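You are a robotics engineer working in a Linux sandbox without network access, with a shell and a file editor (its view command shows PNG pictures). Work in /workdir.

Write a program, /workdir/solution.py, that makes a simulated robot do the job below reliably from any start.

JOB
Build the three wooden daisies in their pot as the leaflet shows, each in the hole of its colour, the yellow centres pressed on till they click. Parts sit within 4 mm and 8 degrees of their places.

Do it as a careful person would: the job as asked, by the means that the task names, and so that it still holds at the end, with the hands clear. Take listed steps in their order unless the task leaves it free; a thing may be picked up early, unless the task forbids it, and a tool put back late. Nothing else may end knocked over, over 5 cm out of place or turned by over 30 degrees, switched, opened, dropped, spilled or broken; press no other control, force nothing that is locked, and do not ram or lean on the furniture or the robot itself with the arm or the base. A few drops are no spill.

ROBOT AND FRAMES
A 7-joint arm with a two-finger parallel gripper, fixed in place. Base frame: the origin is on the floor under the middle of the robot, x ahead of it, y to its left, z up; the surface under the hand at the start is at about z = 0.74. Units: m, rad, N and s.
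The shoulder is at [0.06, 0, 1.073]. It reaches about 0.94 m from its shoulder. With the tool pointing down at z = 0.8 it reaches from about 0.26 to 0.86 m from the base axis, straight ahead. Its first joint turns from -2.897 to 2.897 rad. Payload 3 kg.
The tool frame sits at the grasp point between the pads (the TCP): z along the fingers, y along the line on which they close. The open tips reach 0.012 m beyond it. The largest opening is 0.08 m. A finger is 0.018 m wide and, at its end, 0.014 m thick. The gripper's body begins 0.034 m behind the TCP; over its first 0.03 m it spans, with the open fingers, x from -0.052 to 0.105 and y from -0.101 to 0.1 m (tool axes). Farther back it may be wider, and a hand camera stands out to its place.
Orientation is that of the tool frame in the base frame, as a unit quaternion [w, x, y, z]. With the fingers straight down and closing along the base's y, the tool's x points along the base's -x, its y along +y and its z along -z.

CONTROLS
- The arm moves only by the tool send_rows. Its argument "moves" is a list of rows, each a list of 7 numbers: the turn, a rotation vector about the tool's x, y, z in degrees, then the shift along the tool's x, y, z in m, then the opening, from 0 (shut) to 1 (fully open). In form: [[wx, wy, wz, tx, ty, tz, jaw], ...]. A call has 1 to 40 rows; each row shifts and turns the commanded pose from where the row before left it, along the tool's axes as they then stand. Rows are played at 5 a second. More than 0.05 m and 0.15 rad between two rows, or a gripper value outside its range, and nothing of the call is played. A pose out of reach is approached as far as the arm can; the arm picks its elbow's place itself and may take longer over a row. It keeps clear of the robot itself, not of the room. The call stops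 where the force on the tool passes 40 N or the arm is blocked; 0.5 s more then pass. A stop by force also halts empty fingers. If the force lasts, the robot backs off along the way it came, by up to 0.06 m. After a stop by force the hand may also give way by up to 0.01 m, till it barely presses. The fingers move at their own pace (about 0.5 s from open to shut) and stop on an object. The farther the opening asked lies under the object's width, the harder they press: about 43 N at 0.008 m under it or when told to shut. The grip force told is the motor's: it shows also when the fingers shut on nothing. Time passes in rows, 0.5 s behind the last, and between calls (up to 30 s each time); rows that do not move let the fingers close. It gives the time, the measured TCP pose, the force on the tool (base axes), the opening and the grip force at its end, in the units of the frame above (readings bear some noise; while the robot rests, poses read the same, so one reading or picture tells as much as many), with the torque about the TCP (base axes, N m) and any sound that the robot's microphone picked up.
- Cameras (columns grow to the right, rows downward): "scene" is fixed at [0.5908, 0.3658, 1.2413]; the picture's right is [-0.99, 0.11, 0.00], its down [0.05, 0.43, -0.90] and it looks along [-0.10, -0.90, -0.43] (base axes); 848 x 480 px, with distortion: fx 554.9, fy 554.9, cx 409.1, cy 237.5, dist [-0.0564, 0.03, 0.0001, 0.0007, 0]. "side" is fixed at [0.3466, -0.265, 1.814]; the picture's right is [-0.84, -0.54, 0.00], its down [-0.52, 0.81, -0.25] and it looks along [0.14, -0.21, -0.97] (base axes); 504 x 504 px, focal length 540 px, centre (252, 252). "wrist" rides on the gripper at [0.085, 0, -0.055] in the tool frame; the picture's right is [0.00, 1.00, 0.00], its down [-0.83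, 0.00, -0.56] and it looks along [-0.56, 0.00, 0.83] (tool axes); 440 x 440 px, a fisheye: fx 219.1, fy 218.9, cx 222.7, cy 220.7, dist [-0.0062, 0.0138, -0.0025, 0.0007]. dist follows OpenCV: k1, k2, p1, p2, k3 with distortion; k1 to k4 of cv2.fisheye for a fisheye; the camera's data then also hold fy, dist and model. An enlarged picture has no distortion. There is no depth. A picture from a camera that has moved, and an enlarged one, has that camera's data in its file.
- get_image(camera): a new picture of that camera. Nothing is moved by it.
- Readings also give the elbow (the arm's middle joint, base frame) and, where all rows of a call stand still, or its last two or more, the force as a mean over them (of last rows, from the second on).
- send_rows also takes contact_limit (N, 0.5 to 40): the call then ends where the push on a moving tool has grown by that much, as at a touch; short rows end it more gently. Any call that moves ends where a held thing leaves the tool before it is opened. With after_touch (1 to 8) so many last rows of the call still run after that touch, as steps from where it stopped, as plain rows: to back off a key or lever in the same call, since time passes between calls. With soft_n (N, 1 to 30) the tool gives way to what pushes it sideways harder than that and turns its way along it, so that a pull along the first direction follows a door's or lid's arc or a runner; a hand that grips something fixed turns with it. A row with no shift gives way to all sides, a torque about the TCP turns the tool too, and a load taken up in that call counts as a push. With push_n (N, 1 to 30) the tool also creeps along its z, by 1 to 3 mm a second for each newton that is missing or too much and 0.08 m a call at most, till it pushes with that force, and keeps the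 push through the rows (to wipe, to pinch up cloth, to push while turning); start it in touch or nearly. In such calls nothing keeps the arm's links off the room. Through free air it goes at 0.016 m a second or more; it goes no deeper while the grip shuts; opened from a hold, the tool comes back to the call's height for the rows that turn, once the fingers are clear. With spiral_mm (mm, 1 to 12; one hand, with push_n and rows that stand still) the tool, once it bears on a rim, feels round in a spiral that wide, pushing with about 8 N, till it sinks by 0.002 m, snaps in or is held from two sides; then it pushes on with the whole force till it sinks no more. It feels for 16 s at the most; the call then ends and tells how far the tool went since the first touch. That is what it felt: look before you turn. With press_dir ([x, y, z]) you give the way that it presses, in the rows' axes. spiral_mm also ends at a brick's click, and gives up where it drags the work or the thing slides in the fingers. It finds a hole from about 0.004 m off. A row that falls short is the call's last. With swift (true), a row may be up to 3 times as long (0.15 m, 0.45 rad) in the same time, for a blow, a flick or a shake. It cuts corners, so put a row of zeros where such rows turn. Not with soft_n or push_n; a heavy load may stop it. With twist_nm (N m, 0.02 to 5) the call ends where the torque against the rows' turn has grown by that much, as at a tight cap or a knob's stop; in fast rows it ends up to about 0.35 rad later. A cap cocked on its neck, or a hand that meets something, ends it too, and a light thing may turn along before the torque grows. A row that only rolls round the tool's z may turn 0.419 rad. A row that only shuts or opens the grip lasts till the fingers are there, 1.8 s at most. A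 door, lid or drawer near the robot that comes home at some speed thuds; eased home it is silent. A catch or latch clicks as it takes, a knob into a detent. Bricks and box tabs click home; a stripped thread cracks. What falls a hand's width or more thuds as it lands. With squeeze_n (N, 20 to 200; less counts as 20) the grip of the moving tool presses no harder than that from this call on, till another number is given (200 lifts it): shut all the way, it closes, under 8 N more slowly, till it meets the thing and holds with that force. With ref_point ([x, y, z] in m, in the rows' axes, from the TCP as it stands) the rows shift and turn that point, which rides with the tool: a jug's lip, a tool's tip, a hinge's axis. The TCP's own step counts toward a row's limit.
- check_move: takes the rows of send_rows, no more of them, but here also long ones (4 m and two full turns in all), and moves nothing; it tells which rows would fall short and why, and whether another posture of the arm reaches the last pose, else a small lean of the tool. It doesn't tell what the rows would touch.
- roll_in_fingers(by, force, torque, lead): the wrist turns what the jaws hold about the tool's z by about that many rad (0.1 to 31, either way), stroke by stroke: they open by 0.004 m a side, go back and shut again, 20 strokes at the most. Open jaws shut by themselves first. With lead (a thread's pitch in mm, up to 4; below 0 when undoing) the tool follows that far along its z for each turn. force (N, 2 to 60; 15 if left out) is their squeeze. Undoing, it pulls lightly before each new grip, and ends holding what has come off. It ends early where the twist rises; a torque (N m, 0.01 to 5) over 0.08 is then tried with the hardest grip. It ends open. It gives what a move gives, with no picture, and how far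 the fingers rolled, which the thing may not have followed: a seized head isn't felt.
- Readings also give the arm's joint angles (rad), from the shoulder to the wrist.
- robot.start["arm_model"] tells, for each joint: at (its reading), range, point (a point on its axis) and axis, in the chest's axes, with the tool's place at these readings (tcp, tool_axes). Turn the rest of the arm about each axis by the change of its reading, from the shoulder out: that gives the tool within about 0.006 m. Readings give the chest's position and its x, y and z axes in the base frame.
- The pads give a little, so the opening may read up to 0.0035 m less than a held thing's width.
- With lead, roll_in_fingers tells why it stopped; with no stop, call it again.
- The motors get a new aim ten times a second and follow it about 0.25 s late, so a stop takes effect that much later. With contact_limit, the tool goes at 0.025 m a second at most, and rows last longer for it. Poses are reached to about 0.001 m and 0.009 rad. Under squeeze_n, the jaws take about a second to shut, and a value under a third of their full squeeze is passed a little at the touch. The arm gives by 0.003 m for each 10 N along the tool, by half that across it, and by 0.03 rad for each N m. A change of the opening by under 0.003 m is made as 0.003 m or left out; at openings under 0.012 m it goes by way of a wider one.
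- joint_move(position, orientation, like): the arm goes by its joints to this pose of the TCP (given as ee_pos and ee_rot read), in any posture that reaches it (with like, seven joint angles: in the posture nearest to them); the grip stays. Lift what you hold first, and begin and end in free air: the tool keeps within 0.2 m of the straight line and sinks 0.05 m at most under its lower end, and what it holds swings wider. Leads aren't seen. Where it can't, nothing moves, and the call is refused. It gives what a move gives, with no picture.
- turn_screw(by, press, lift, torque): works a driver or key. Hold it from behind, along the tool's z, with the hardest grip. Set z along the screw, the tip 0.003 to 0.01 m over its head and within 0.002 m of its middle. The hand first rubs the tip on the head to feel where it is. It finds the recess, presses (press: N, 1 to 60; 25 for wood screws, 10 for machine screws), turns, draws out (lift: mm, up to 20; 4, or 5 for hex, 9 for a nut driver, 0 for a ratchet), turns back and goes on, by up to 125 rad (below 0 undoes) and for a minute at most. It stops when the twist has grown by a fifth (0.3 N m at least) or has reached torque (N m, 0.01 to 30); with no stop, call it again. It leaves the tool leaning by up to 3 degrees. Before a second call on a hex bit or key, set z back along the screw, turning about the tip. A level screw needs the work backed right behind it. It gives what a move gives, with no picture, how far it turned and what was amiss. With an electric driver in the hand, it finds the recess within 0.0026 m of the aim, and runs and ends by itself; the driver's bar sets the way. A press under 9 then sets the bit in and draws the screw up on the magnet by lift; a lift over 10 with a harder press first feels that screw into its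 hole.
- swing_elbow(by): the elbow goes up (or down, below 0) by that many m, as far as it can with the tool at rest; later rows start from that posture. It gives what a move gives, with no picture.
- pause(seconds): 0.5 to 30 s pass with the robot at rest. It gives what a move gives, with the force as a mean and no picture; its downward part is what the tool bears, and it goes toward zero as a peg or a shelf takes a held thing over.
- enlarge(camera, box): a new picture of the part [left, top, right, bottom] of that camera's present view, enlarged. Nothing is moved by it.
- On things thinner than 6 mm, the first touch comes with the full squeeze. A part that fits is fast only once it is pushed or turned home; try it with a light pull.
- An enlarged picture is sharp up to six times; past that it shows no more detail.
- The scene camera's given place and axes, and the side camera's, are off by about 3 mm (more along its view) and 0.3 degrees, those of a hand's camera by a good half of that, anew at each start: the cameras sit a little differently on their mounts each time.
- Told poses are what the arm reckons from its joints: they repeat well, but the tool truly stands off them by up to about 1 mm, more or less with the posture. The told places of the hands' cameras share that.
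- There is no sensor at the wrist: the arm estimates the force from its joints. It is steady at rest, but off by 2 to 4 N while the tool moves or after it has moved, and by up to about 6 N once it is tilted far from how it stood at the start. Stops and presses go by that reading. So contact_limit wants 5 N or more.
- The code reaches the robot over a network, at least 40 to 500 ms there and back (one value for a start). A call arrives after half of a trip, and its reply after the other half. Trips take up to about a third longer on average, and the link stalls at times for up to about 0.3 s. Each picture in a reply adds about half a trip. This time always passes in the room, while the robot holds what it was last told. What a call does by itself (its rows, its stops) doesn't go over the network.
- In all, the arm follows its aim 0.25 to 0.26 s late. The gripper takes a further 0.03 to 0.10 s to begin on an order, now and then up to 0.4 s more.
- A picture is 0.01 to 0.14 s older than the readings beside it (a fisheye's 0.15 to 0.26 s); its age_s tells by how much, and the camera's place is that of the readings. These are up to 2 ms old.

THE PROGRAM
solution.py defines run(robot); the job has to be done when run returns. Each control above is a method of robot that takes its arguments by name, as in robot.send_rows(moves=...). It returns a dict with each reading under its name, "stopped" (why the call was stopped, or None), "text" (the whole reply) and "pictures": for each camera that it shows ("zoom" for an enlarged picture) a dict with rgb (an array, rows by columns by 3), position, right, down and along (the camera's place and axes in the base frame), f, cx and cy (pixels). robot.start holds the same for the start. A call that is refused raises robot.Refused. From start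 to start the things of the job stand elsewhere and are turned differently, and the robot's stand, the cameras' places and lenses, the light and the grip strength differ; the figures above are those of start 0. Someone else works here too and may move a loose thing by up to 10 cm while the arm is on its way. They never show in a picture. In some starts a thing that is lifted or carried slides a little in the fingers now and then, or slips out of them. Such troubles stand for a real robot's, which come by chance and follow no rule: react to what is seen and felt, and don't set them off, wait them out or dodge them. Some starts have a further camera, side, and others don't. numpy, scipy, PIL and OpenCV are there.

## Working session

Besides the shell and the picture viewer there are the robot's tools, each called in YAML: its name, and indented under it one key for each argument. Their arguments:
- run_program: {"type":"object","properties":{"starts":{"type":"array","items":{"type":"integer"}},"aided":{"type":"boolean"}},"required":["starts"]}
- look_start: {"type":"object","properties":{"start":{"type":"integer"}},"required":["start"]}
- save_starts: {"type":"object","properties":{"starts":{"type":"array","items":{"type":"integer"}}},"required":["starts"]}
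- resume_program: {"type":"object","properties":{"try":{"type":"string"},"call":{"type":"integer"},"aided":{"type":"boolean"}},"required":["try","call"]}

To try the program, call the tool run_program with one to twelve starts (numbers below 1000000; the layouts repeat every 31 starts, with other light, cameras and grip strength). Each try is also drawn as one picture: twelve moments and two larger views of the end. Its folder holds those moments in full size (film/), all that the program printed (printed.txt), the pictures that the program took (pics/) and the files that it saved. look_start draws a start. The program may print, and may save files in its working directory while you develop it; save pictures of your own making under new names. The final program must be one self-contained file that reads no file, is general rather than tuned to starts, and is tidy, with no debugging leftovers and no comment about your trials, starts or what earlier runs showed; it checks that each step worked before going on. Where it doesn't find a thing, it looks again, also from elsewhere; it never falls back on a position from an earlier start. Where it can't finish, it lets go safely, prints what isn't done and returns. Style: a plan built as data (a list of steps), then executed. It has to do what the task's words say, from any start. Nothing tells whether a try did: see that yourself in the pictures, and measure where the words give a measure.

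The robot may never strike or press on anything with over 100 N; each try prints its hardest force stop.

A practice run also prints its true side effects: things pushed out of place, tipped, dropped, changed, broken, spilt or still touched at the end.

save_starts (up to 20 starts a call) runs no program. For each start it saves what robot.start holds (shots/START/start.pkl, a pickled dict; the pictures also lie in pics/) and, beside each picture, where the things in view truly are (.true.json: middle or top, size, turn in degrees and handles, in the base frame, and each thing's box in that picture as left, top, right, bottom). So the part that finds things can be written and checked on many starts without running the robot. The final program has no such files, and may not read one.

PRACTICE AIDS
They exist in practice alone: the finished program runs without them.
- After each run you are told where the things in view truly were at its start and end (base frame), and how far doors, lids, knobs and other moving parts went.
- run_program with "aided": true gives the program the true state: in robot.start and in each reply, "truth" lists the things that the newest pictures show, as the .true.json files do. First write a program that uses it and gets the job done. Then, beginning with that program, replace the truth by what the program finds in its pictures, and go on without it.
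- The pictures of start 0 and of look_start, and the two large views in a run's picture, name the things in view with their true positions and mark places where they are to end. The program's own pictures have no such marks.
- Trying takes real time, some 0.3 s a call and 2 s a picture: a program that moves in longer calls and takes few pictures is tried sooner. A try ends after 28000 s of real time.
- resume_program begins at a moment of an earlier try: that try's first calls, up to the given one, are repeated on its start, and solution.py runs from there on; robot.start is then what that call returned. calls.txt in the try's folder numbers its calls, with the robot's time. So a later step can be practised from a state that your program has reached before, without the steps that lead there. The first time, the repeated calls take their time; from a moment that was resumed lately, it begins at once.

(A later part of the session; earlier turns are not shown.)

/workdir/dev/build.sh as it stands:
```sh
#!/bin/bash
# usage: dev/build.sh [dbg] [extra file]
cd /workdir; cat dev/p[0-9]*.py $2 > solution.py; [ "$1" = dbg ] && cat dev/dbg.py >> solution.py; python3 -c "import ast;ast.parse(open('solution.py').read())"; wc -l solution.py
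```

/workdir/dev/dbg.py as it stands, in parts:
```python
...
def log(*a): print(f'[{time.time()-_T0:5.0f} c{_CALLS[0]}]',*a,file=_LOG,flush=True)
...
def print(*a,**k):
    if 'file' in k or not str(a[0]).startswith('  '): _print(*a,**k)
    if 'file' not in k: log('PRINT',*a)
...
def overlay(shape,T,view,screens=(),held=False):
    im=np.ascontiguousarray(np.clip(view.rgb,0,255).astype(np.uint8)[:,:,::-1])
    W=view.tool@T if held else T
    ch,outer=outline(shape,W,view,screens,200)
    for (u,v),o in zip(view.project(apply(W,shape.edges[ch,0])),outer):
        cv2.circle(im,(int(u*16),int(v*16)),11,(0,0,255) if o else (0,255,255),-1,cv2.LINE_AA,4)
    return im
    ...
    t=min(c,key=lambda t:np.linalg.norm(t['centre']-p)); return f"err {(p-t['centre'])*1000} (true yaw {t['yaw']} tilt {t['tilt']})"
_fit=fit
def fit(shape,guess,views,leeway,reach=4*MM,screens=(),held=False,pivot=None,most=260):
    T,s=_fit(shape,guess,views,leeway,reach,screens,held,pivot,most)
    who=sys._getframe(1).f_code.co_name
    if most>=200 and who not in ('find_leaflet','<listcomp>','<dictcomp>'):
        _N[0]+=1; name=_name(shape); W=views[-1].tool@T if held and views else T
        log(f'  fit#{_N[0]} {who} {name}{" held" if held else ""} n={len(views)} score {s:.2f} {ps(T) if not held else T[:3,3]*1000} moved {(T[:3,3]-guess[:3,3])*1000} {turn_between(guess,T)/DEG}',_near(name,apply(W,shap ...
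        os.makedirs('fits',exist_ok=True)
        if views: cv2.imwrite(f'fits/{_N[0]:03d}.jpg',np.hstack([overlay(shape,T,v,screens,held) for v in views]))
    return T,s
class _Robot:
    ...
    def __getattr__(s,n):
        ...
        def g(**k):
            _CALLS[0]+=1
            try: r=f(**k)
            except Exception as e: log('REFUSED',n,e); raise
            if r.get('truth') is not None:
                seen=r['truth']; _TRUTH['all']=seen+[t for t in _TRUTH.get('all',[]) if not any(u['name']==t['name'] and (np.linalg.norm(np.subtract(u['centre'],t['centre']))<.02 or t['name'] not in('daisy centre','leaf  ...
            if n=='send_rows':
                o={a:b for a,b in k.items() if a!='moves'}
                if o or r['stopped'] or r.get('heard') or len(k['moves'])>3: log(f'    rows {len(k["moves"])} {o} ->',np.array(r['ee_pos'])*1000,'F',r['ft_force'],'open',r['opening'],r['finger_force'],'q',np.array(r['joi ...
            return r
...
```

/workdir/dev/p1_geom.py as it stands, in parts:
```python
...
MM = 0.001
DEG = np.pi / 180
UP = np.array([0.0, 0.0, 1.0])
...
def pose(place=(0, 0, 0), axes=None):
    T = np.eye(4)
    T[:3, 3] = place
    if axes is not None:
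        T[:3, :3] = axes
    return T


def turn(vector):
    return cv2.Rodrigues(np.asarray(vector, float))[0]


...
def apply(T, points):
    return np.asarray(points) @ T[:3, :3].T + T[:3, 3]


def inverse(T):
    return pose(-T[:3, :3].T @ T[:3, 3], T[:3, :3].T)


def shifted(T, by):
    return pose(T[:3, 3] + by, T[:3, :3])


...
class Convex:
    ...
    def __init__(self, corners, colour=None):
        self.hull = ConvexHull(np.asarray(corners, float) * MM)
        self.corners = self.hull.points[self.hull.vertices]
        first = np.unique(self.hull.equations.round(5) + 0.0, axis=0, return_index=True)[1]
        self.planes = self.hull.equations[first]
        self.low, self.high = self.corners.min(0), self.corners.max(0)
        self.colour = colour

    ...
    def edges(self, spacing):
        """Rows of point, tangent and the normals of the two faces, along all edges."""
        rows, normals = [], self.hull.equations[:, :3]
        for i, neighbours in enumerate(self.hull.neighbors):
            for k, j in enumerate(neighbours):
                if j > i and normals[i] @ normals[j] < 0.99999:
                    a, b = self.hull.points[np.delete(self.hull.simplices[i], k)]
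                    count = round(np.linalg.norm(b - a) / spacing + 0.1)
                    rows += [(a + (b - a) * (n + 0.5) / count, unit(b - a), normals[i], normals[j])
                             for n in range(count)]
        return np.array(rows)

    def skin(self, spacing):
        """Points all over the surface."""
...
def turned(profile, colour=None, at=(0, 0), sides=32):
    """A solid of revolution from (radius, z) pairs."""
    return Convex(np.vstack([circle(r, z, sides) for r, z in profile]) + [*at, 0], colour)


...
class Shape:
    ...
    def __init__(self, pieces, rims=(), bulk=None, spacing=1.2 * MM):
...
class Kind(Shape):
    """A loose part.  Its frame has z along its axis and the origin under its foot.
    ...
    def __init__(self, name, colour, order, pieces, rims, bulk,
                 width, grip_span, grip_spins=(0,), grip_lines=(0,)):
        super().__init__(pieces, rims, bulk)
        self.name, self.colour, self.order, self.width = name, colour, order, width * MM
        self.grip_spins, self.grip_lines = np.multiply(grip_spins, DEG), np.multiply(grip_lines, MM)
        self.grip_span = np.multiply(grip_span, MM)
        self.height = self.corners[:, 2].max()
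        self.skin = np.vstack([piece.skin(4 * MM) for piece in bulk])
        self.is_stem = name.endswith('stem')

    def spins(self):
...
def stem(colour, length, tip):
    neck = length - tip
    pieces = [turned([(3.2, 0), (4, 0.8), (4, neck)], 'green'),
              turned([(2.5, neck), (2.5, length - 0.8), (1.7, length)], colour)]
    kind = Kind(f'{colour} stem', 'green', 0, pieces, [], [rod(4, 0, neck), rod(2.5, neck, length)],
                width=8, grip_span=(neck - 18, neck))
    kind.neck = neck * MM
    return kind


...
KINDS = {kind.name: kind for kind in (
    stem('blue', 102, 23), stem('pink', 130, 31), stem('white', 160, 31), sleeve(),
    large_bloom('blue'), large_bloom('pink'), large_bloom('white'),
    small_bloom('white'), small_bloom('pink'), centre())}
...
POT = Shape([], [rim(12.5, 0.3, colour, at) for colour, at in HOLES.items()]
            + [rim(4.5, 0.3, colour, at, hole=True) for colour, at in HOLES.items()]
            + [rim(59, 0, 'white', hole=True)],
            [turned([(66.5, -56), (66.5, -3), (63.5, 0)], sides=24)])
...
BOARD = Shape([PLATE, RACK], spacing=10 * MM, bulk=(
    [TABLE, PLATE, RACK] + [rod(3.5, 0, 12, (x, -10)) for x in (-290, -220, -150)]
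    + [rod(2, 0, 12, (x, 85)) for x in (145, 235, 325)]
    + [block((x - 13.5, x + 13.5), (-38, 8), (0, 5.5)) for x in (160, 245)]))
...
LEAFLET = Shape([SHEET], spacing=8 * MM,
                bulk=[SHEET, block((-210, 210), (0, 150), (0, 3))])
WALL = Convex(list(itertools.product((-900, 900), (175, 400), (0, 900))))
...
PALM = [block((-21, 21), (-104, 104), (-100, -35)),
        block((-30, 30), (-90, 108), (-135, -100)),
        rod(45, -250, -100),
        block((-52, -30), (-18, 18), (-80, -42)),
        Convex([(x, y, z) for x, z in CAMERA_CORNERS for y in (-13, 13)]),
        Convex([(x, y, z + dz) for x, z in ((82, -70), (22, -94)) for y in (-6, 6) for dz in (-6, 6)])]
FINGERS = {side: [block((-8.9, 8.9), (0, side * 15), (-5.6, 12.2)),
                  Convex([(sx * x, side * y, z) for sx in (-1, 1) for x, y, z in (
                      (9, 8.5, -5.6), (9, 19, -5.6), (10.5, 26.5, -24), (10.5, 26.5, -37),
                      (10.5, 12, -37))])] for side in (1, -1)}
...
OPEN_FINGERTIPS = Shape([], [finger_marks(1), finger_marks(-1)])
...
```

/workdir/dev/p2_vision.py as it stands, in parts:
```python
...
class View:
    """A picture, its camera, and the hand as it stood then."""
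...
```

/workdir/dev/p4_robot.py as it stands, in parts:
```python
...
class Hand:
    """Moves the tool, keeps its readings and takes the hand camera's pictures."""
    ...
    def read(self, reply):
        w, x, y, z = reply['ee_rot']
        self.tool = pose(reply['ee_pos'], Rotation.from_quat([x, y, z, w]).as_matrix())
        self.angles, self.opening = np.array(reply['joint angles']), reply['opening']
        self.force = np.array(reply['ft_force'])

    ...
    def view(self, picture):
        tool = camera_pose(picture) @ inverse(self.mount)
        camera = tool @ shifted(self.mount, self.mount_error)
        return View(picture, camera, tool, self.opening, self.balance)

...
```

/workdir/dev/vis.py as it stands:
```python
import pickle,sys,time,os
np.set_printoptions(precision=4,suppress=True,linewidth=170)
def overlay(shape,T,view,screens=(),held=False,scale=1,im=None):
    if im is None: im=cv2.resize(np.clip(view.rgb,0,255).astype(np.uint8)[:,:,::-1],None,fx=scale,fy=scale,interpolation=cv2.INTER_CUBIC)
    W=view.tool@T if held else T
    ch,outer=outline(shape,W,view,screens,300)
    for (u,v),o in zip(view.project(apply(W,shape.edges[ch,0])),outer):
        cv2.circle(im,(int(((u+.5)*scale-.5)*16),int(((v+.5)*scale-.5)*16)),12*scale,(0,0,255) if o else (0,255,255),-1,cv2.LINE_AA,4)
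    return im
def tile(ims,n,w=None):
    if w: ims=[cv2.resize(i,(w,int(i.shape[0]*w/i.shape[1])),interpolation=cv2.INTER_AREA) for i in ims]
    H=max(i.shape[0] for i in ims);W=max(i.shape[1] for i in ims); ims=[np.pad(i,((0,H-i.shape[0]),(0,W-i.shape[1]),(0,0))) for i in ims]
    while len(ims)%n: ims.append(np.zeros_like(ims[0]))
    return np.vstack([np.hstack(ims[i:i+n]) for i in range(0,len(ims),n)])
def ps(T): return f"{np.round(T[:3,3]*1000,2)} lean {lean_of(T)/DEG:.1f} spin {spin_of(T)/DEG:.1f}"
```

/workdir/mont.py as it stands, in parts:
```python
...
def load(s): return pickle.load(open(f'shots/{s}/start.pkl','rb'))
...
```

```bash
cd /workdir && cp -r dev dev_v1 && cat > dev/lib.py <<'EOF'
"""offline helpers: exec the program parts, load pictures and replay logged fits"""
import glob,json,pickle,sys,time,os
_src=''.join(open(f).read() for f in sorted(glob.glob('/workdir/dev/p[0-9]*.py')))
exec(compile(_src,'sol','exec'),globals())
exec(open('/workdir/dev/vis.py').read(),globals())
exec(open('/workdir/dev/reg.py').read(),globals())
def picture(run,n,cam='zoom'):
    p=json.load(open(f'{run}/pics/{n:03d}_{cam}.json')); p['rgb']=cv2.imread(f'{run}/pics/{n:03d}_{cam}.png')[:,:,::-1]; return p
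def load_fit(run,n):
    class U(pickle.Unpickler):
        def persistent_load(s,k):
            if k[0]=='obj': return REG[k[1]]
            _,num,cam,camera,tool,hand,bal=k
            v=View(picture(run,num,cam),camera,tool,0.0,bal); v.hand=hand; return v
    return U(open(f'{run}/fits/{n:03d}.pkl','rb')).load()
EOF
cat > dev/reg.py <<'EOF'
REG={}
for _n,_s in [*KINDS.items(),('POT',POT),('BOARD',BOARD),('LEAFLET',LEAFLET),('TIPS',OPEN_FINGERTIPS)]:
    REG[_n]=_s
    for _a in ('pieces','bulk'):
        for _i,_p in enumerate(getattr(_s,_a)): REG[f'{_n}.{_a}.{_i}']=_p
for _i,_p in enumerate(PALM+FINGERS[1]+FINGERS[-1]+[WALL]): REG[f'hand.{_i}']=_p
GER={id(v):k for k,v in REG.items()}
EOF
python3 - <<'EOF'
import re
s=open('/workdir/dev/dbg.py').read()
s=s.replace("_fit=fit\n","""_PICS={}
class _P(pickle.Pickler):
    def persistent_id(s,o):
        if isinstance(o,View): return ('view',*o.lens['_id'],o.camera,o.tool,o.hand,o._bal)
        if isinstance(o,(Convex,Shape)): return ('obj',GER[id(o)])
_vinit=View.__init__
def _vi(self,picture,camera=None,tool=None,opening=0.0,balance=(1,1,1)):
    _vinit(self,picture,camera,tool,opening,balance); self._bal=balance
View.__init__=_vi
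_fit=fit
""")
s=s.replace("        if views: cv2.imwrite(f'fits/{_N[0]:03d}.jpg'","        _P(open(f'fits/{_N[0]:03d}.pkl','wb')).dump(dict(shape=shape,guess=guess,views=views,leeway=leeway,reach=reach,screens=list(screens),held=held,pivot=pivot,result=T,score=s,who=who,truth=_TRUTH.get('all')))\n        if views: cv2.imwrite(f'fits/{_N[0]:03d}.jpg'")
s=s.replace("            if r.get('truth') is not None:","            for c,p in (r.get('pictures') or {}).items(): p['_id']=(_CALLS[0],c)\n            if r.get('truth') is not None:")
open('/workdir/dev/dbg.py','w').write(s)
EOF
sed -i 's#cat dev/dbg.py >>#cat dev/reg.py dev/dbg.py >>#' dev/build.sh
cat > dev/t1.py <<'EOF'
exec(open('/workdir/dev/lib.py').read())
run='runs/012_start4'
st=pickle.load(open('shots/4/start.pkl','rb'))
class R: start=st
hand=Hand(R)
views=[hand.view(picture(run,n)) for n in (5,6)]
for v in views: v.hand=[]
T,s=fit(OPEN_FINGERTIPS,views[0].tool,views,(3,3,3,0,0,0),reach=4*MM)
hand.mount_error=-apply(inverse(views[0].tool),T[:3,3]); print(hand.mount_error,s)
hand.opening=.0068
ims=[]
for n,c in ((75,'blue'),(80,'blue'),(101,'pink'),(106,'pink'),(122,'white'),(127,'white')):
    v=hand.view(picture(run,n)); k=KINDS[c+' stem']
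    H=pose((0,0,k.neck-5.6*MM),np.diag([1.,-1,-1]))
    ims.append(overlay(k,H,v,held=True,scale=3)[:,480:840])
cv2.imwrite('pics/a.png',tile(ims,6))
EOF
python3 dev/t1.py
```

```text
[-0.0009 -0.0001  0.0046] 0.7292631582078231Traceback (most recent call last):
  File "/workdir/dev/t1.py", line 13, in <module>
    v=hand.view(picture(run,n)); k=KINDS[c+' stem']
                ~~~~~~~^^^^^^^
  File "<string>", line 8, in picture
FileNotFoundError: [Errno 2] No such file or directory: 'runs/012_start4/pics/075_zoom.json'
```

View /workdir/pics/a.png

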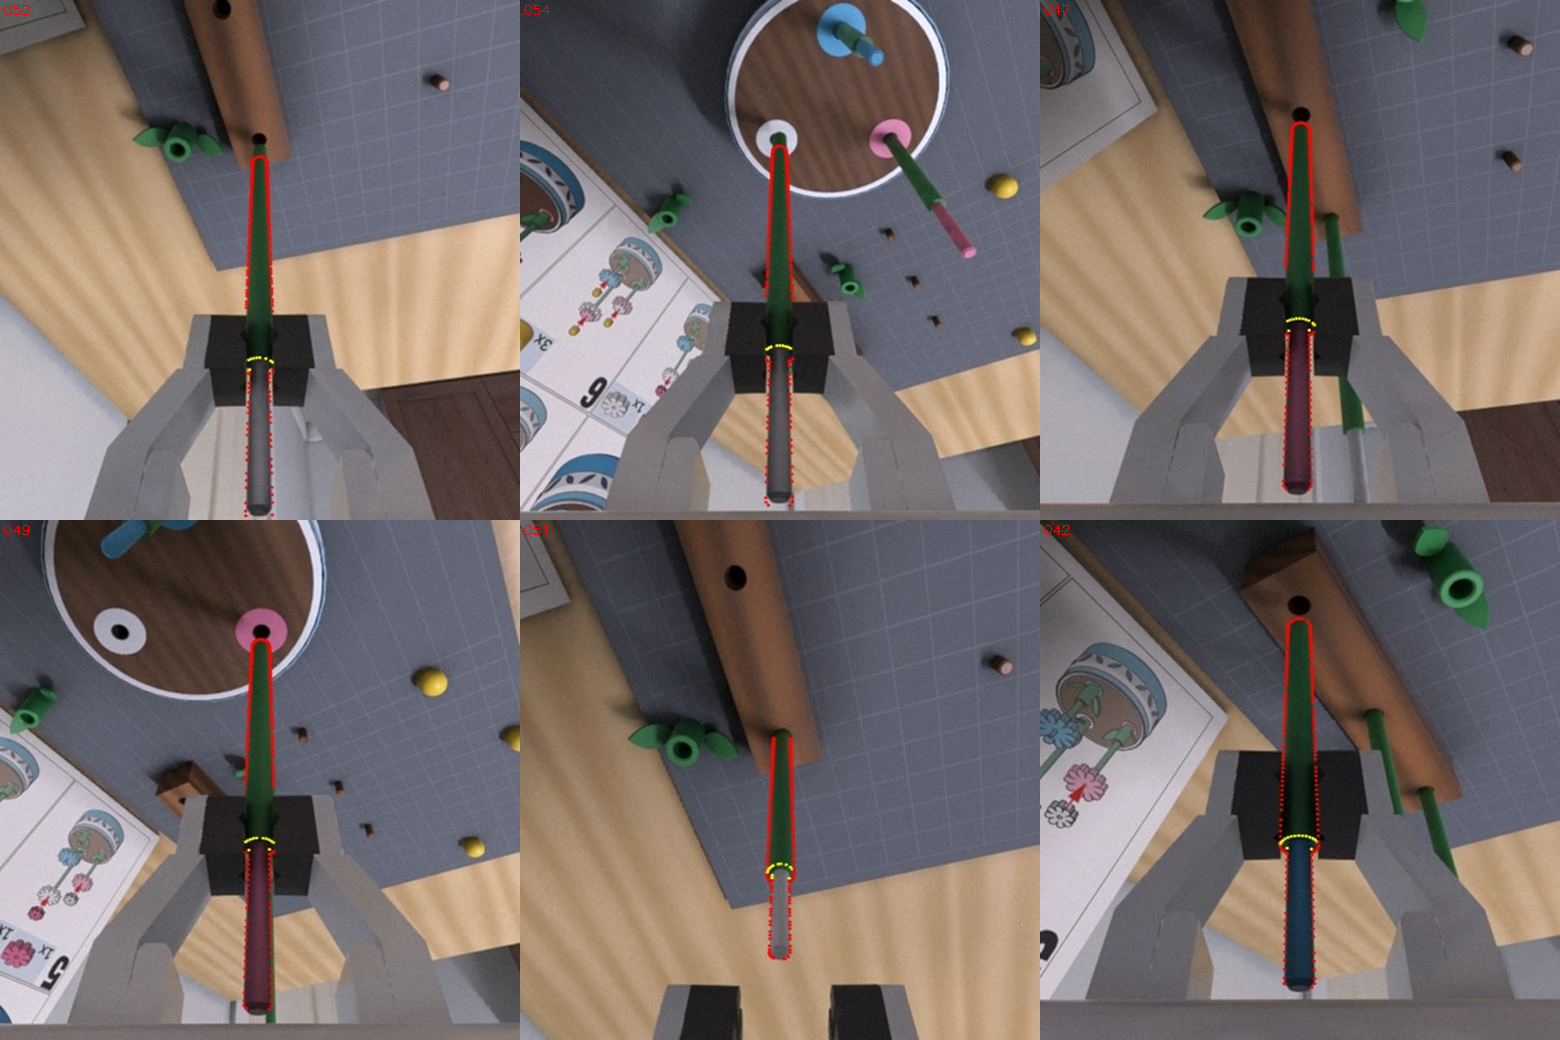

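```bash
cd /workdir && ls runs/012_start4/pics | grep png | tr '\n' ' '; echo; grep -n "enlarge\|get_image" runs/012_start4/calls.txt | awk '{print $1}' | cut -d: -f2 | tr '\n' ' '
```

```text
000_scene.png 000_side.png 000_wrist.png 002_wrist.png 003_zoom.png 005_zoom.png 006_zoom.png 007_wrist.png 008_zoom.png 011_wrist.png 012_zoom.png 013_zoom.png 014_zoom.png 015_zoom.png 017_wrist.png 018_zoom.png 019_zoom.png 020_zoom.png 021_zoom.png 024_wrist.png 025_zoom.png 026_zoom.png 027_zoom.png 028_zoom.png 029_zoom.png 030_zoom.png 031_zoom.png 033_wrist.png 034_zoom.png 035_zoom.png 036_zoom.png 037_zoom.png 038_zoom.png 039_zoom.png 040_zoom.png 041_zoom.png 042_zoom.png 045_wrist.png 046_zoom.png 047_zoom.png 048_zoom.png 049_zoom.png 050_zoom.png 051_zoom.png 055_zoom.png 056_wrist.png 066_zoom.png 072_zoom.png 076_zoom.png 077_wrist.png 084_zoom.png 087_zoom.png 089_zoom.png 090_zoom.png 100_zoom.png 104_zoom.png 105_wrist.png 115_zoom.png 118_zoom.png 120_zoom.png 121_zoom.png 129_zoom.png 133_zoom.png 134_wrist.png 140_zoom.png 142_zoom.png 145_zoom.png 146_zoom.png 156_zoom.png 158_zoom.png 161_zoom.png 163_zoom.png 167_zoom.png 169_zoom.png 172_zoom.png 174_zoom.png 178_zoom.png 180_zoom.png 
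2 3 5 6 7 8 10 11 12 13 14 16 17 18 19 20 22 23 24 25 26 27 28 29 31 32 33 34 35 36 37 38 39 40 42 43 44 45 46 47 48 51 52 60 65 68 69 75 77 79 80 88 91 92 101 103 105 106 113 116 117 122 124 126 127 136 138 141 143 146 148 151 153 156 158 
```

```bash
cd /workdir && python3 - <<'EOF'
s=open('dev/lib.py').read()
s=s.replace("""    p=json.load(open(f'{run}/pics/{n:03d}_{cam}.json')); p['rgb']=cv2.imread(f'{run}/pics/{n:03d}_{cam}.png')[:,:,::-1]; return p""",
"""    # n = the dbg call number (as in log.txt and calls.txt)
    calls=[int(l.split()[0]) for l in open(f'{run}/calls.txt') if l.split()[-1] in('enlarge','get_image')]
    files=sorted((f for f in os.listdir(f'{run}/pics') if f.endswith('.png') and not f.startswith('000_')),key=lambda f:int(f.split('_')[0]))
    f=f'{run}/pics/'+files[calls.index(n)]
    p=json.load(open(f[:-3]+'json')); p['rgb']=cv2.imread(f)[:,:,::-1]; return p""")
open('dev/lib.py','w').write(s)
EOF
python3 dev/t1.py
```

```text
[-0.0009 -0.0001  0.0046] 0.7292631582078231
```

View /workdir/pics/a.png

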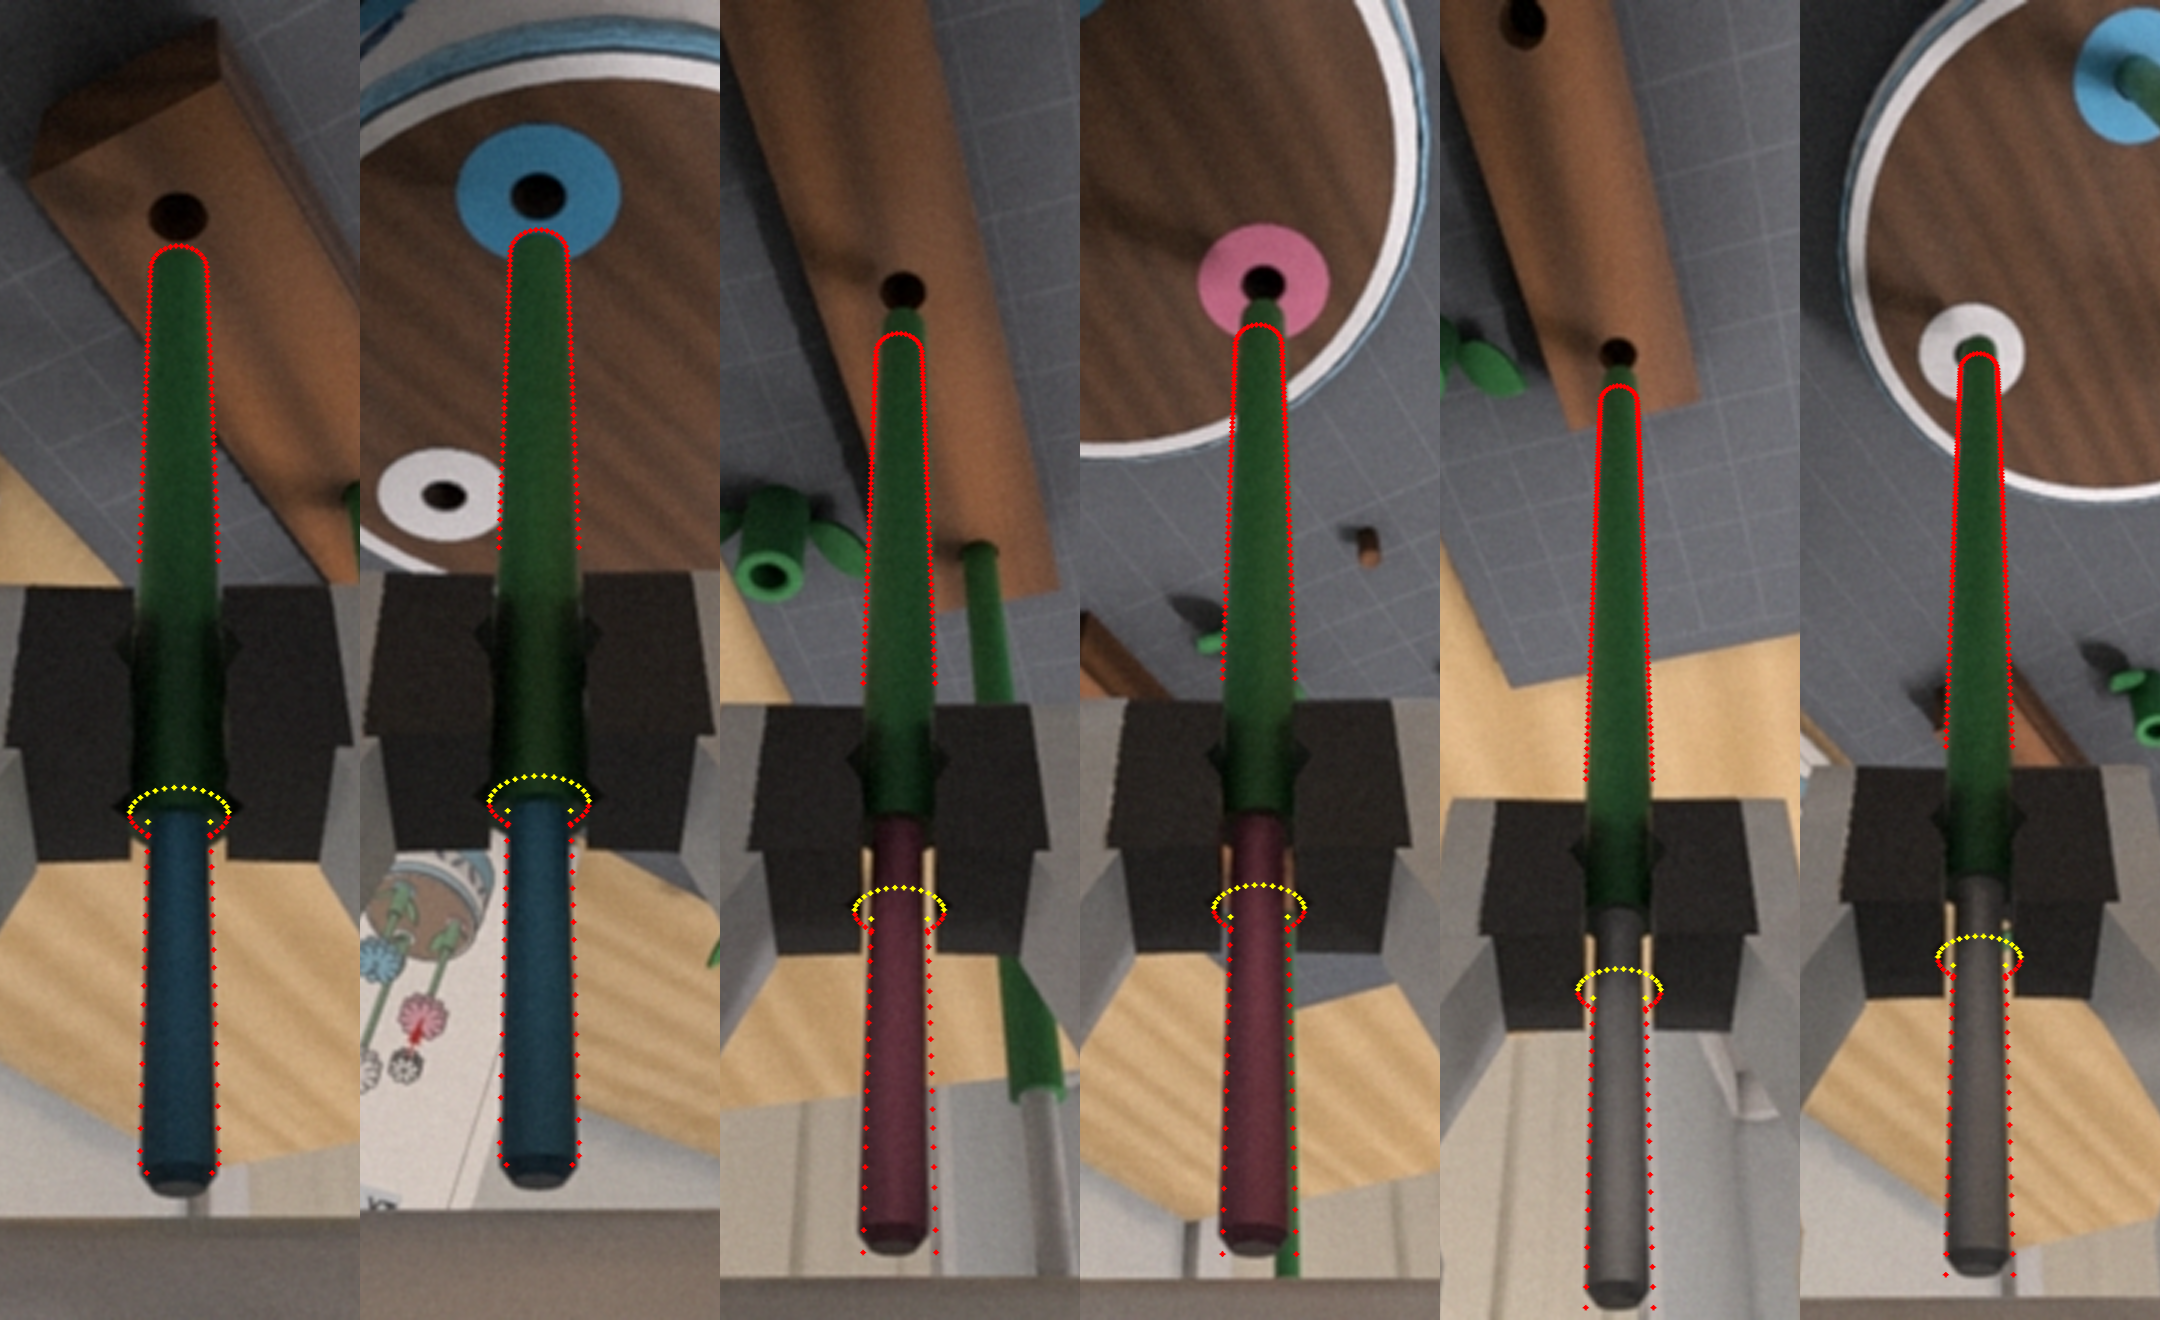

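```bash
cd /workdir && python3 - <<'EOF'
s=open('dev/p1_geom.py').read()
s=s.replace("count = round(np.linalg.norm(b - a) / spacing + 0.1)","count = round(np.linalg.norm(b - a) / spacing + 0.1) or int(spacing > 2 * MM)")
s=s.replace("""                 width, grip_span, grip_spins=(0,), grip_lines=(0,)):
        super().__init__(pieces, rims, bulk)
        self.name, self.colour, self.order, self.width = name, colour, order, width * MM
""","""                 width, grip_span, grip_spins=(0,), grip_lines=(0,)):
        self.is_stem = name.endswith('stem')
        super().__init__(pieces, rims, bulk, (4 if self.is_stem else 1.2) * MM)
        self.name, self.colour, self.order, self.width = name, colour, order, width * MM
""")
s=s.replace("""        self.skin = np.vstack([piece.skin(4 * MM) for piece in bulk])
        self.is_stem = name.endswith('stem')
""","""        self.skin = np.vstack([piece.skin(4 * MM) for piece in bulk])
""")
s=s.replace("turned([(2.5, neck), (2.5, length - 0.8)","turned([(2.5, neck + 0.05), (2.5, length - 0.8)")
open('dev/p1_geom.py','w').write(s)
EOF
cat > dev/t1.py <<'EOF'
exec(open('/workdir/dev/lib.py').read())
run='runs/012_start4'
st=pickle.load(open('shots/4/start.pkl','rb'))
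class R: start=st
hand=Hand(R)
hand.mount_error=np.array([-0.0009,-0.0001,0.0046])
hand.opening=.0068
ims=[]
rng=np.random.default_rng(0)
for n,c in ((75,'blue'),(80,'blue'),(101,'pink'),(106,'pink'),(122,'white'),(127,'white')):
    v=hand.view(picture(run,n)); k=KINDS[c+' stem']
    H=pose((0,0,k.neck+(-5.6 if c=='blue' else 2)*MM),np.diag([1.,-1,-1]))
    piv=k.grip_span.mean()*UP
    res=[]
    for dz,lean in itertools.product((-4,0,4,8),(-6,-3,0,3,6)):
        G=shifted(H,dz*MM*UP)@pose(piv)@pose(axes=turn([0,lean*DEG,0]))@pose(-piv)
        T,s=fit(k,G,[v],(2,1,3,1,3,1),3*MM,held=True,pivot=piv)
        res.append((s,dz,lean,T))
    res.sort(key=lambda r:-r[0]); print(c,n)
    for s,dz,lean,T in res[:20:2]: print('  ',round(s,3),dz,lean,T[:3,3]*1000,T[:2,2]/DEG)
    ims.append(overlay(k,res[0][3],v,held=True,scale=3)[:,480:840])
cv2.imwrite('pics/a.png',tile(ims,6))
EOF
python3 dev/t1.py
```

```text
blue 75
   0.567 4 -6 [-1.6767 -0.0641 75.0309] [-2.4053  0.0292]
   0.566 0 -3 [-1.674  -0.0648 74.987 ] [-2.3287  0.0284]
   0.564 0 0 [-1.6834 -0.0641 74.9662] [-2.2824  0.0281]
   0.5 0 6 [-7.3604 -0.0113 74.442 ] [ 2.293  -0.0125]
   0.454 -4 0 [-0.8268 -0.107  73.5366] [-1.0695  0.039 ]
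   0.422 -4 6 [-6.4378 -0.0209 72.8877] [ 3.4389 -0.0027]
   0.385 8 0 [-6.175  -0.0964 81.5948] [2.7114 0.0336]
   0.379 4 6 [-5.3924 -0.1042 80.2718] [3.0272 0.0424]
   0.367 8 3 [-7.011  -0.1029 82.7745] [4.0256 0.0345]
   0.202 8 -6 [ 4.0061 -0.1126 81.2852] [-5.0605  0.0452]
blue 80
   0.622 0 -6 [-1.5035 -0.168  74.9331] [-2.4238  0.0876]
   0.621 0 -3 [-1.5121 -0.1679 74.9146] [-2.3848  0.0873]
   0.62 -4 -6 [-1.4915 -0.1686 74.9089] [-2.3949  0.0878]
   0.618 4 0 [-1.5307 -0.1687 74.9193] [-2.3703  0.0873]
   0.615 0 6 [-1.5271 -0.1696 74.8478] [-2.2501  0.0875]
   0.544 -4 0 [-0.7449 -0.1528 73.6015] [-1.2369  0.0713]
   0.449 -4 6 [-6.5628 -0.1901 72.9273] [3.4449 0.0966]
   0.404 8 0 [-6.107  -0.1793 81.7103] [2.875  0.0829]
   0.392 8 6 [-7.5029 -0.1736 83.6991] [4.7321 0.0697]
   0.217 8 -6 [ 3.7255 -0.0441 82.3093] [-4.6533  0.003 ]
pink 101
   0.563 4 -3 [  0.117    0.642  102.5717] [-1.5785 -0.4631]
   0.558 4 0 [  0.1914   0.6334 102.3213] [-1.3995 -0.4591]
   0.533 0 6 [ -7.1081   0.7034 101.6046] [ 3.1665 -0.4882]
   0.516 -4 6 [ -6.6325   0.6806 100.5951] [ 3.6852 -0.4799]
   0.447 -4 -6 [ 3.7664  0.4948 95.8262] [-3.7967 -0.4043]
   0.442 0 -6 [  6.8378   0.4597 102.073 ] [-5.1987 -0.3749]
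   0.439 -4 0 [ 3.8457  0.4782 95.453 ] [-3.3887 -0.3953]
   0.419 8 0 [ -3.7756   0.7613 109.8475] [ 1.4614 -0.4782]
   0.406 8 6 [ -4.4662   0.7673 110.9673] [ 2.0405 -0.4723]
   0.309 8 -3 [  3.0546   0.5902 110.2798] [-2.5519 -0.4017]
pink 106
   0.559 0 -6 [  0.0171   0.6943 102.5879] [-1.532  -0.4428]
   0.54 4 -3 [  0.0412   0.6944 102.6172] [-1.57   -0.4453]
   0.536 0 0 [  0.0312   0.6827 102.4939] [-1.4392 -0.4387]
   0.531 0 -3 [  0.0946   0.6858 102.5518] [-1.5347 -0.4417]
   0.503 -4 6 [ -7.4537   0.5492 100.2172] [ 4.392  -0.3406]
   0.45 -4 -3 [ 1.8173  0.66   98.9987] [-2.2731 -0.4524]
   0.422 8 -3 [ -3.0819   0.7075 108.4262] [ 0.8528 -0.4252]
   0.42 4 0 [ -1.3653   0.7135 105.0047] [-0.1081 -0.4405]
   0.409 8 6 [ -3.0561   0.6933 108.0491] [ 1.3641 -0.4079]
   0.382 4 6 [ -6.0515   0.6324 106.885 ] [ 3.6143 -0.3736]
white 122
   0.543 4 -6 [ -0.1831   0.1168 134.4969] [-2.3637 -0.0853]
   0.516 0 3 [ -7.0176   0.1065 131.2805] [ 2.2011 -0.0838]
   0.513 -4 3 [ -7.1847   0.1037 129.9256] [ 2.7031 -0.0834]
   0.5 0 0 [  0.6333   0.1107 131.9661] [-1.5157 -0.0859]
   0.496 4 -3 [  0.0524   0.1116 133.6886] [-1.2074 -0.0839]
   0.477 -4 -3 [  3.6532   0.1147 124.9242] [-3.127  -0.0907]
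   0.458 4 6 [ -9.1635   0.1044 134.7502] [ 3.5125 -0.0809]
   0.444 8 6 [ -9.8051   0.1057 140.7212] [ 4.0441 -0.0783]
   0.441 8 3 [ -3.2967   0.1197 141.1381] [ 0.9091 -0.0843]
   0.439 4 0 [ -0.6974   0.1181 135.0923] [-0.6887 -0.0921]
white 127
   0.546 0 -6 [  0.0911  -0.1228 132.2909] [-1.857   0.0207]
   0.54 4 -6 [ -0.7259  -0.1122 134.1597] [-1.6892  0.029 ]
   0.532 -4 0 [  0.9088  -0.1565 130.1894] [-0.8969  0.0331]
   0.513 -4 -6 [  2.2384  -0.2229 127.4018] [-2.1776  0.0645]
   0.507 -4 -3 [  2.2255  -0.2191 127.3635] [-2.0293  0.0614]
   0.494 -4 3 [ -5.1997   0.0179 129.5197] [ 2.0865 -0.0423]
   0.473 8 0 [ -3.5238  -0.0919 140.2605] [1.1635 0.01  ]
   0.465 4 3 [ -1.0266  -0.1121 134.5282] [-0.2494  0.0113]
   0.464 0 6 [ -6.8965   0.0236 132.4764] [ 2.7227 -0.0414]
   0.413 4 6 [ -7.8803   0.0347 136.5979] [ 3.3186 -0.0462]
```

View /workdir/pics/a.png

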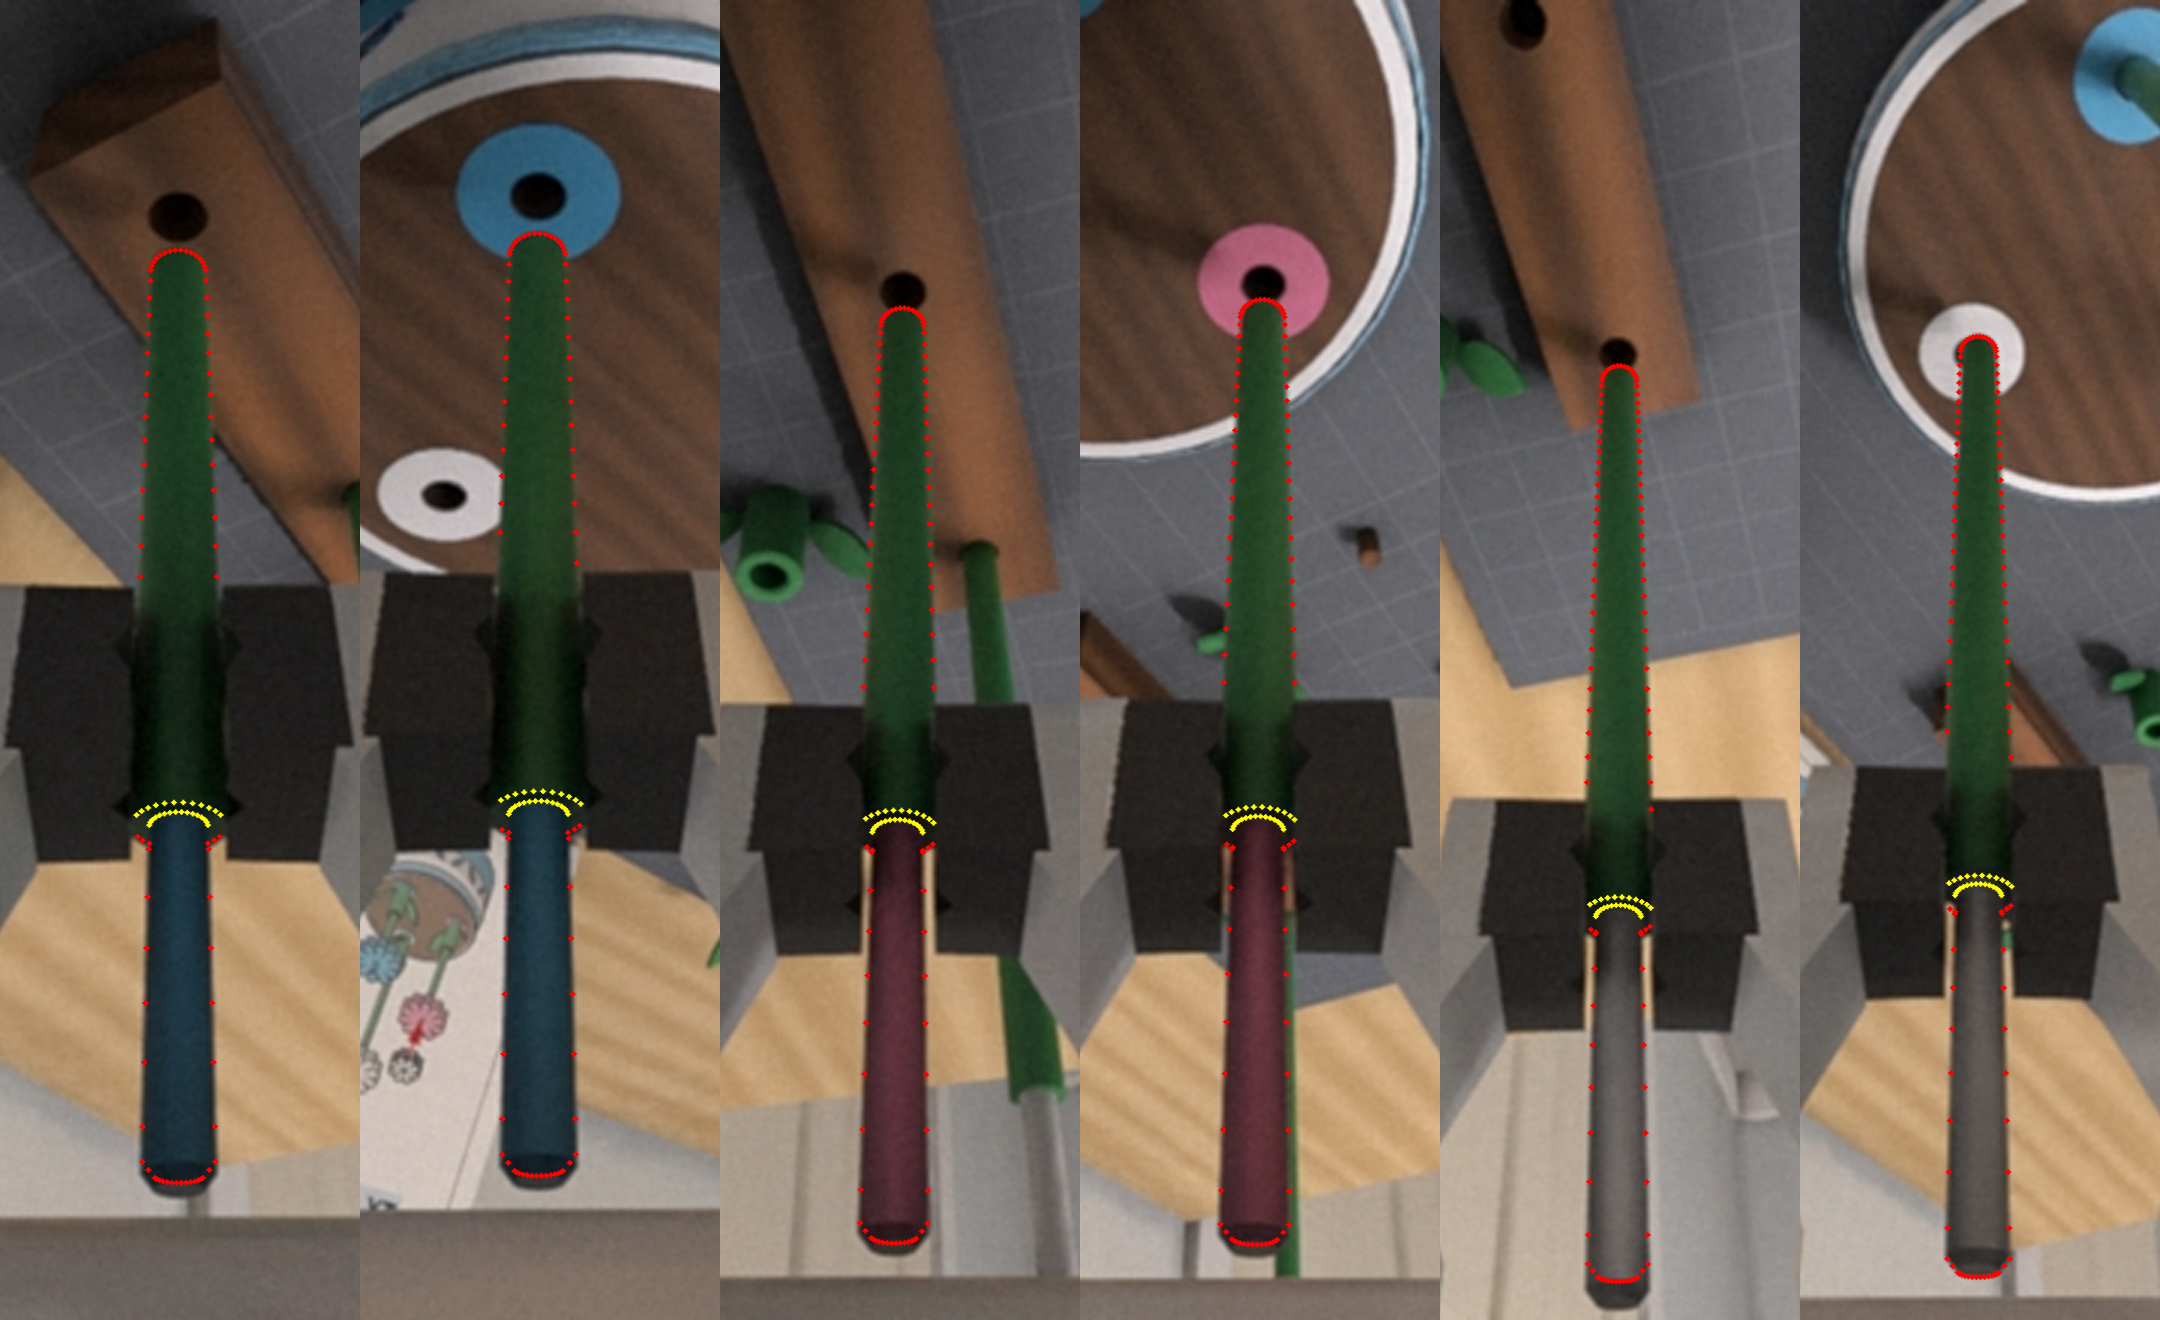

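```bash
cd /workdir && python3 - <<'EOF'
s=open('dev/p1_geom.py').read()
old=s[s.index("    pieces = [turned([(3.2, 0)"):s.index("    kind = Kind(f'{colour} stem'")]
s=s.replace(old,"""    pieces = [turned([(3.2, 0), (4, 0.8), (4, neck - 0.1), (3.9, neck)], 'green'),
              turned([(2.5, neck + 0.05), (2.5, length - 0.8)], colour),
              turned([(2.5, length - 0.8), (1.7, length)])]
""")
open('dev/p1_geom.py','w').write(s)
EOF
python3 dev/t1.py
```

```text
blue 75
   0.632 0 0 [-0.8616 -0.116  73.5759] [-1.0762  0.0572]
   0.632 0 3 [-0.8738 -0.1164 73.5571] [-1.0253  0.0569]
   0.631 -4 3 [-0.8705 -0.1171 73.5444] [-1.0017  0.0573]
   0.586 4 -6 [-2.8032 -0.0696 76.9032] [-3.9706  0.0493]
   0.574 -4 6 [-6.236  -0.0242 72.835 ] [ 3.4349 -0.0042]
   0.475 4 0 [-2.2401 -0.0952 75.7549] [-1.245   0.0457]
   0.429 8 0 [-6.5342 -0.104  82.1457] [2.8325 0.0672]
   0.412 4 6 [-5.8192 -0.1146 80.9132] [3.4919 0.0618]
   0.41 -4 -3 [ 0.5513 -0.1213 71.5101] [-2.472   0.0448]
   0.224 8 -6 [ 4.9565  0.1712 79.5157] [-6.0154 -0.1265]
blue 80
   0.699 0 -6 [-0.7265 -0.1539 73.6239] [-1.3021  0.0765]
   0.698 0 -3 [-0.7338 -0.1543 73.6085] [-1.2642  0.0766]
   0.696 0 3 [-0.7511 -0.1541 73.5833] [-1.1974  0.0763]
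   0.692 0 6 [-0.7591 -0.1562 73.5669] [-1.1553  0.0778]
   0.589 -4 6 [-6.4347 -0.1892 72.8113] [3.5492 0.0943]
   0.495 4 0 [-1.8593 -0.1689 75.2953] [-0.4164  0.0841]
   0.471 -4 -3 [ 1.128  -0.1347 70.8526] [-3.0344  0.0678]
   0.434 8 0 [-6.1615 -0.1844 81.808 ] [2.6174 0.0862]
   0.43 4 3 [-3.6254 -0.1699 77.9057] [1.1424 0.0763]
   0.239 8 -6 [ 5.8866  0.0107 78.2542] [-6.6835 -0.0298]
pink 101
   0.646 0 0 [  0.6252   0.6009 101.4405] [-0.9021 -0.4486]
   0.619 0 3 [ -4.2021   0.6431 100.8277] [ 2.2527 -0.4643]
   0.587 4 -3 [ -4.911    0.7394 104.2392] [-0.0804 -0.5177]
   0.513 -4 3 [-5.5012  0.6736 97.641 ] [ 2.1929 -0.4871]
   0.498 -4 -6 [ 3.7301  0.4972 95.8948] [-3.842 -0.405]
   0.488 -4 0 [ 3.8258  0.479  95.5079] [-3.4397 -0.3966]
   0.462 4 0 [ -1.5237   0.7546 105.5429] [-0.4239 -0.4932]
   0.451 8 0 [ -3.4427   0.7458 109.2202] [ 0.7391 -0.4761]
   0.433 4 6 [ -6.6734   0.7222 105.0502] [ 3.0008 -0.4739]
   0.325 8 -6 [  4.0439   0.5865 108.679 ] [-3.8255 -0.4064]
pink 106
   0.602 0 -3 [  0.5819   0.6856 101.4218] [-0.873  -0.4321]
   0.6 -4 0 [  0.5072   0.6819 101.3844] [-0.7793 -0.4288]
   0.592 0 6 [ -7.3994   0.5462 100.0803] [ 4.4932 -0.3403]
   0.581 0 3 [ -0.652    0.6669 101.2814] [-0.0362 -0.4158]
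   0.497 -4 -3 [ 1.322   0.6797 99.7751] [-2.0594 -0.4542]
   0.477 -4 3 [-3.4185  0.5767 98.2756] [ 1.3761 -0.3785]
   0.458 4 0 [ -1.3781   0.7142 105.0311] [-0.1611 -0.4384]
   0.441 4 3 [ -1.3217   0.7032 104.9229] [ 0.0186 -0.429 ]
   0.438 8 6 [ -2.6197   0.6906 107.2601] [ 0.7745 -0.4138]
   0.426 4 6 [ -5.9313   0.5997 104.5239] [ 3.0465 -0.3541]
white 122
   0.586 0 3 [ -6.8945   0.1049 130.9291] [ 2.6039 -0.0828]
   0.582 0 0 [  0.7004   0.1219 131.71  ] [-1.1264 -0.0902]
   0.564 4 -6 [ -0.1258   0.1188 134.316 ] [-2.0908 -0.0845]
   0.533 -4 6 [ -8.6381   0.109  128.7266] [ 3.4227 -0.0854]
   0.526 -4 -3 [  3.6246   0.1126 124.9917] [-3.1778 -0.0889]
   0.523 -4 0 [ -5.5999   0.098  129.0285] [ 1.683 -0.08 ]
   0.481 4 3 [ -7.5561   0.1063 134.3149] [ 2.6681 -0.0882]
   0.473 4 0 [ -0.7168   0.1275 135.1423] [-0.733 -0.097]
   0.467 8 0 [ -2.5527   0.1153 139.5119] [ 0.1728 -0.0833]
   0.459 8 3 [ -2.4017   0.1238 138.8886] [ 0.2341 -0.0884]
white 127
   0.622 0 -6 [  0.2787  -0.0987 131.7429] [-1.0144  0.0072]
   0.621 0 -3 [  0.2634  -0.0972 131.7081] [-0.9579  0.0064]
   0.567 0 3 [ -5.4959   0.0185 131.1326] [ 1.9014 -0.0445]
   0.554 -4 -6 [  2.2281  -0.2178 127.4165] [-2.2067  0.0634]
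   0.55 -4 0 [  2.0336  -0.2108 127.7354] [-1.8574  0.0593]
   0.514 -4 3 [ -4.9039   0.0065 127.2142] [ 1.4711 -0.0424]
   0.507 4 0 [ -0.9874  -0.1271 134.5427] [-0.4595  0.0188]
   0.494 8 -3 [ -2.8405  -0.1062 138.8275] [0.2723 0.0132]
   0.483 8 3 [ -2.9898  -0.1095 139.0176] [0.5606 0.0205]
   0.44 8 6 [ -7.7326   0.0311 138.1433] [ 2.9577 -0.0497]
```

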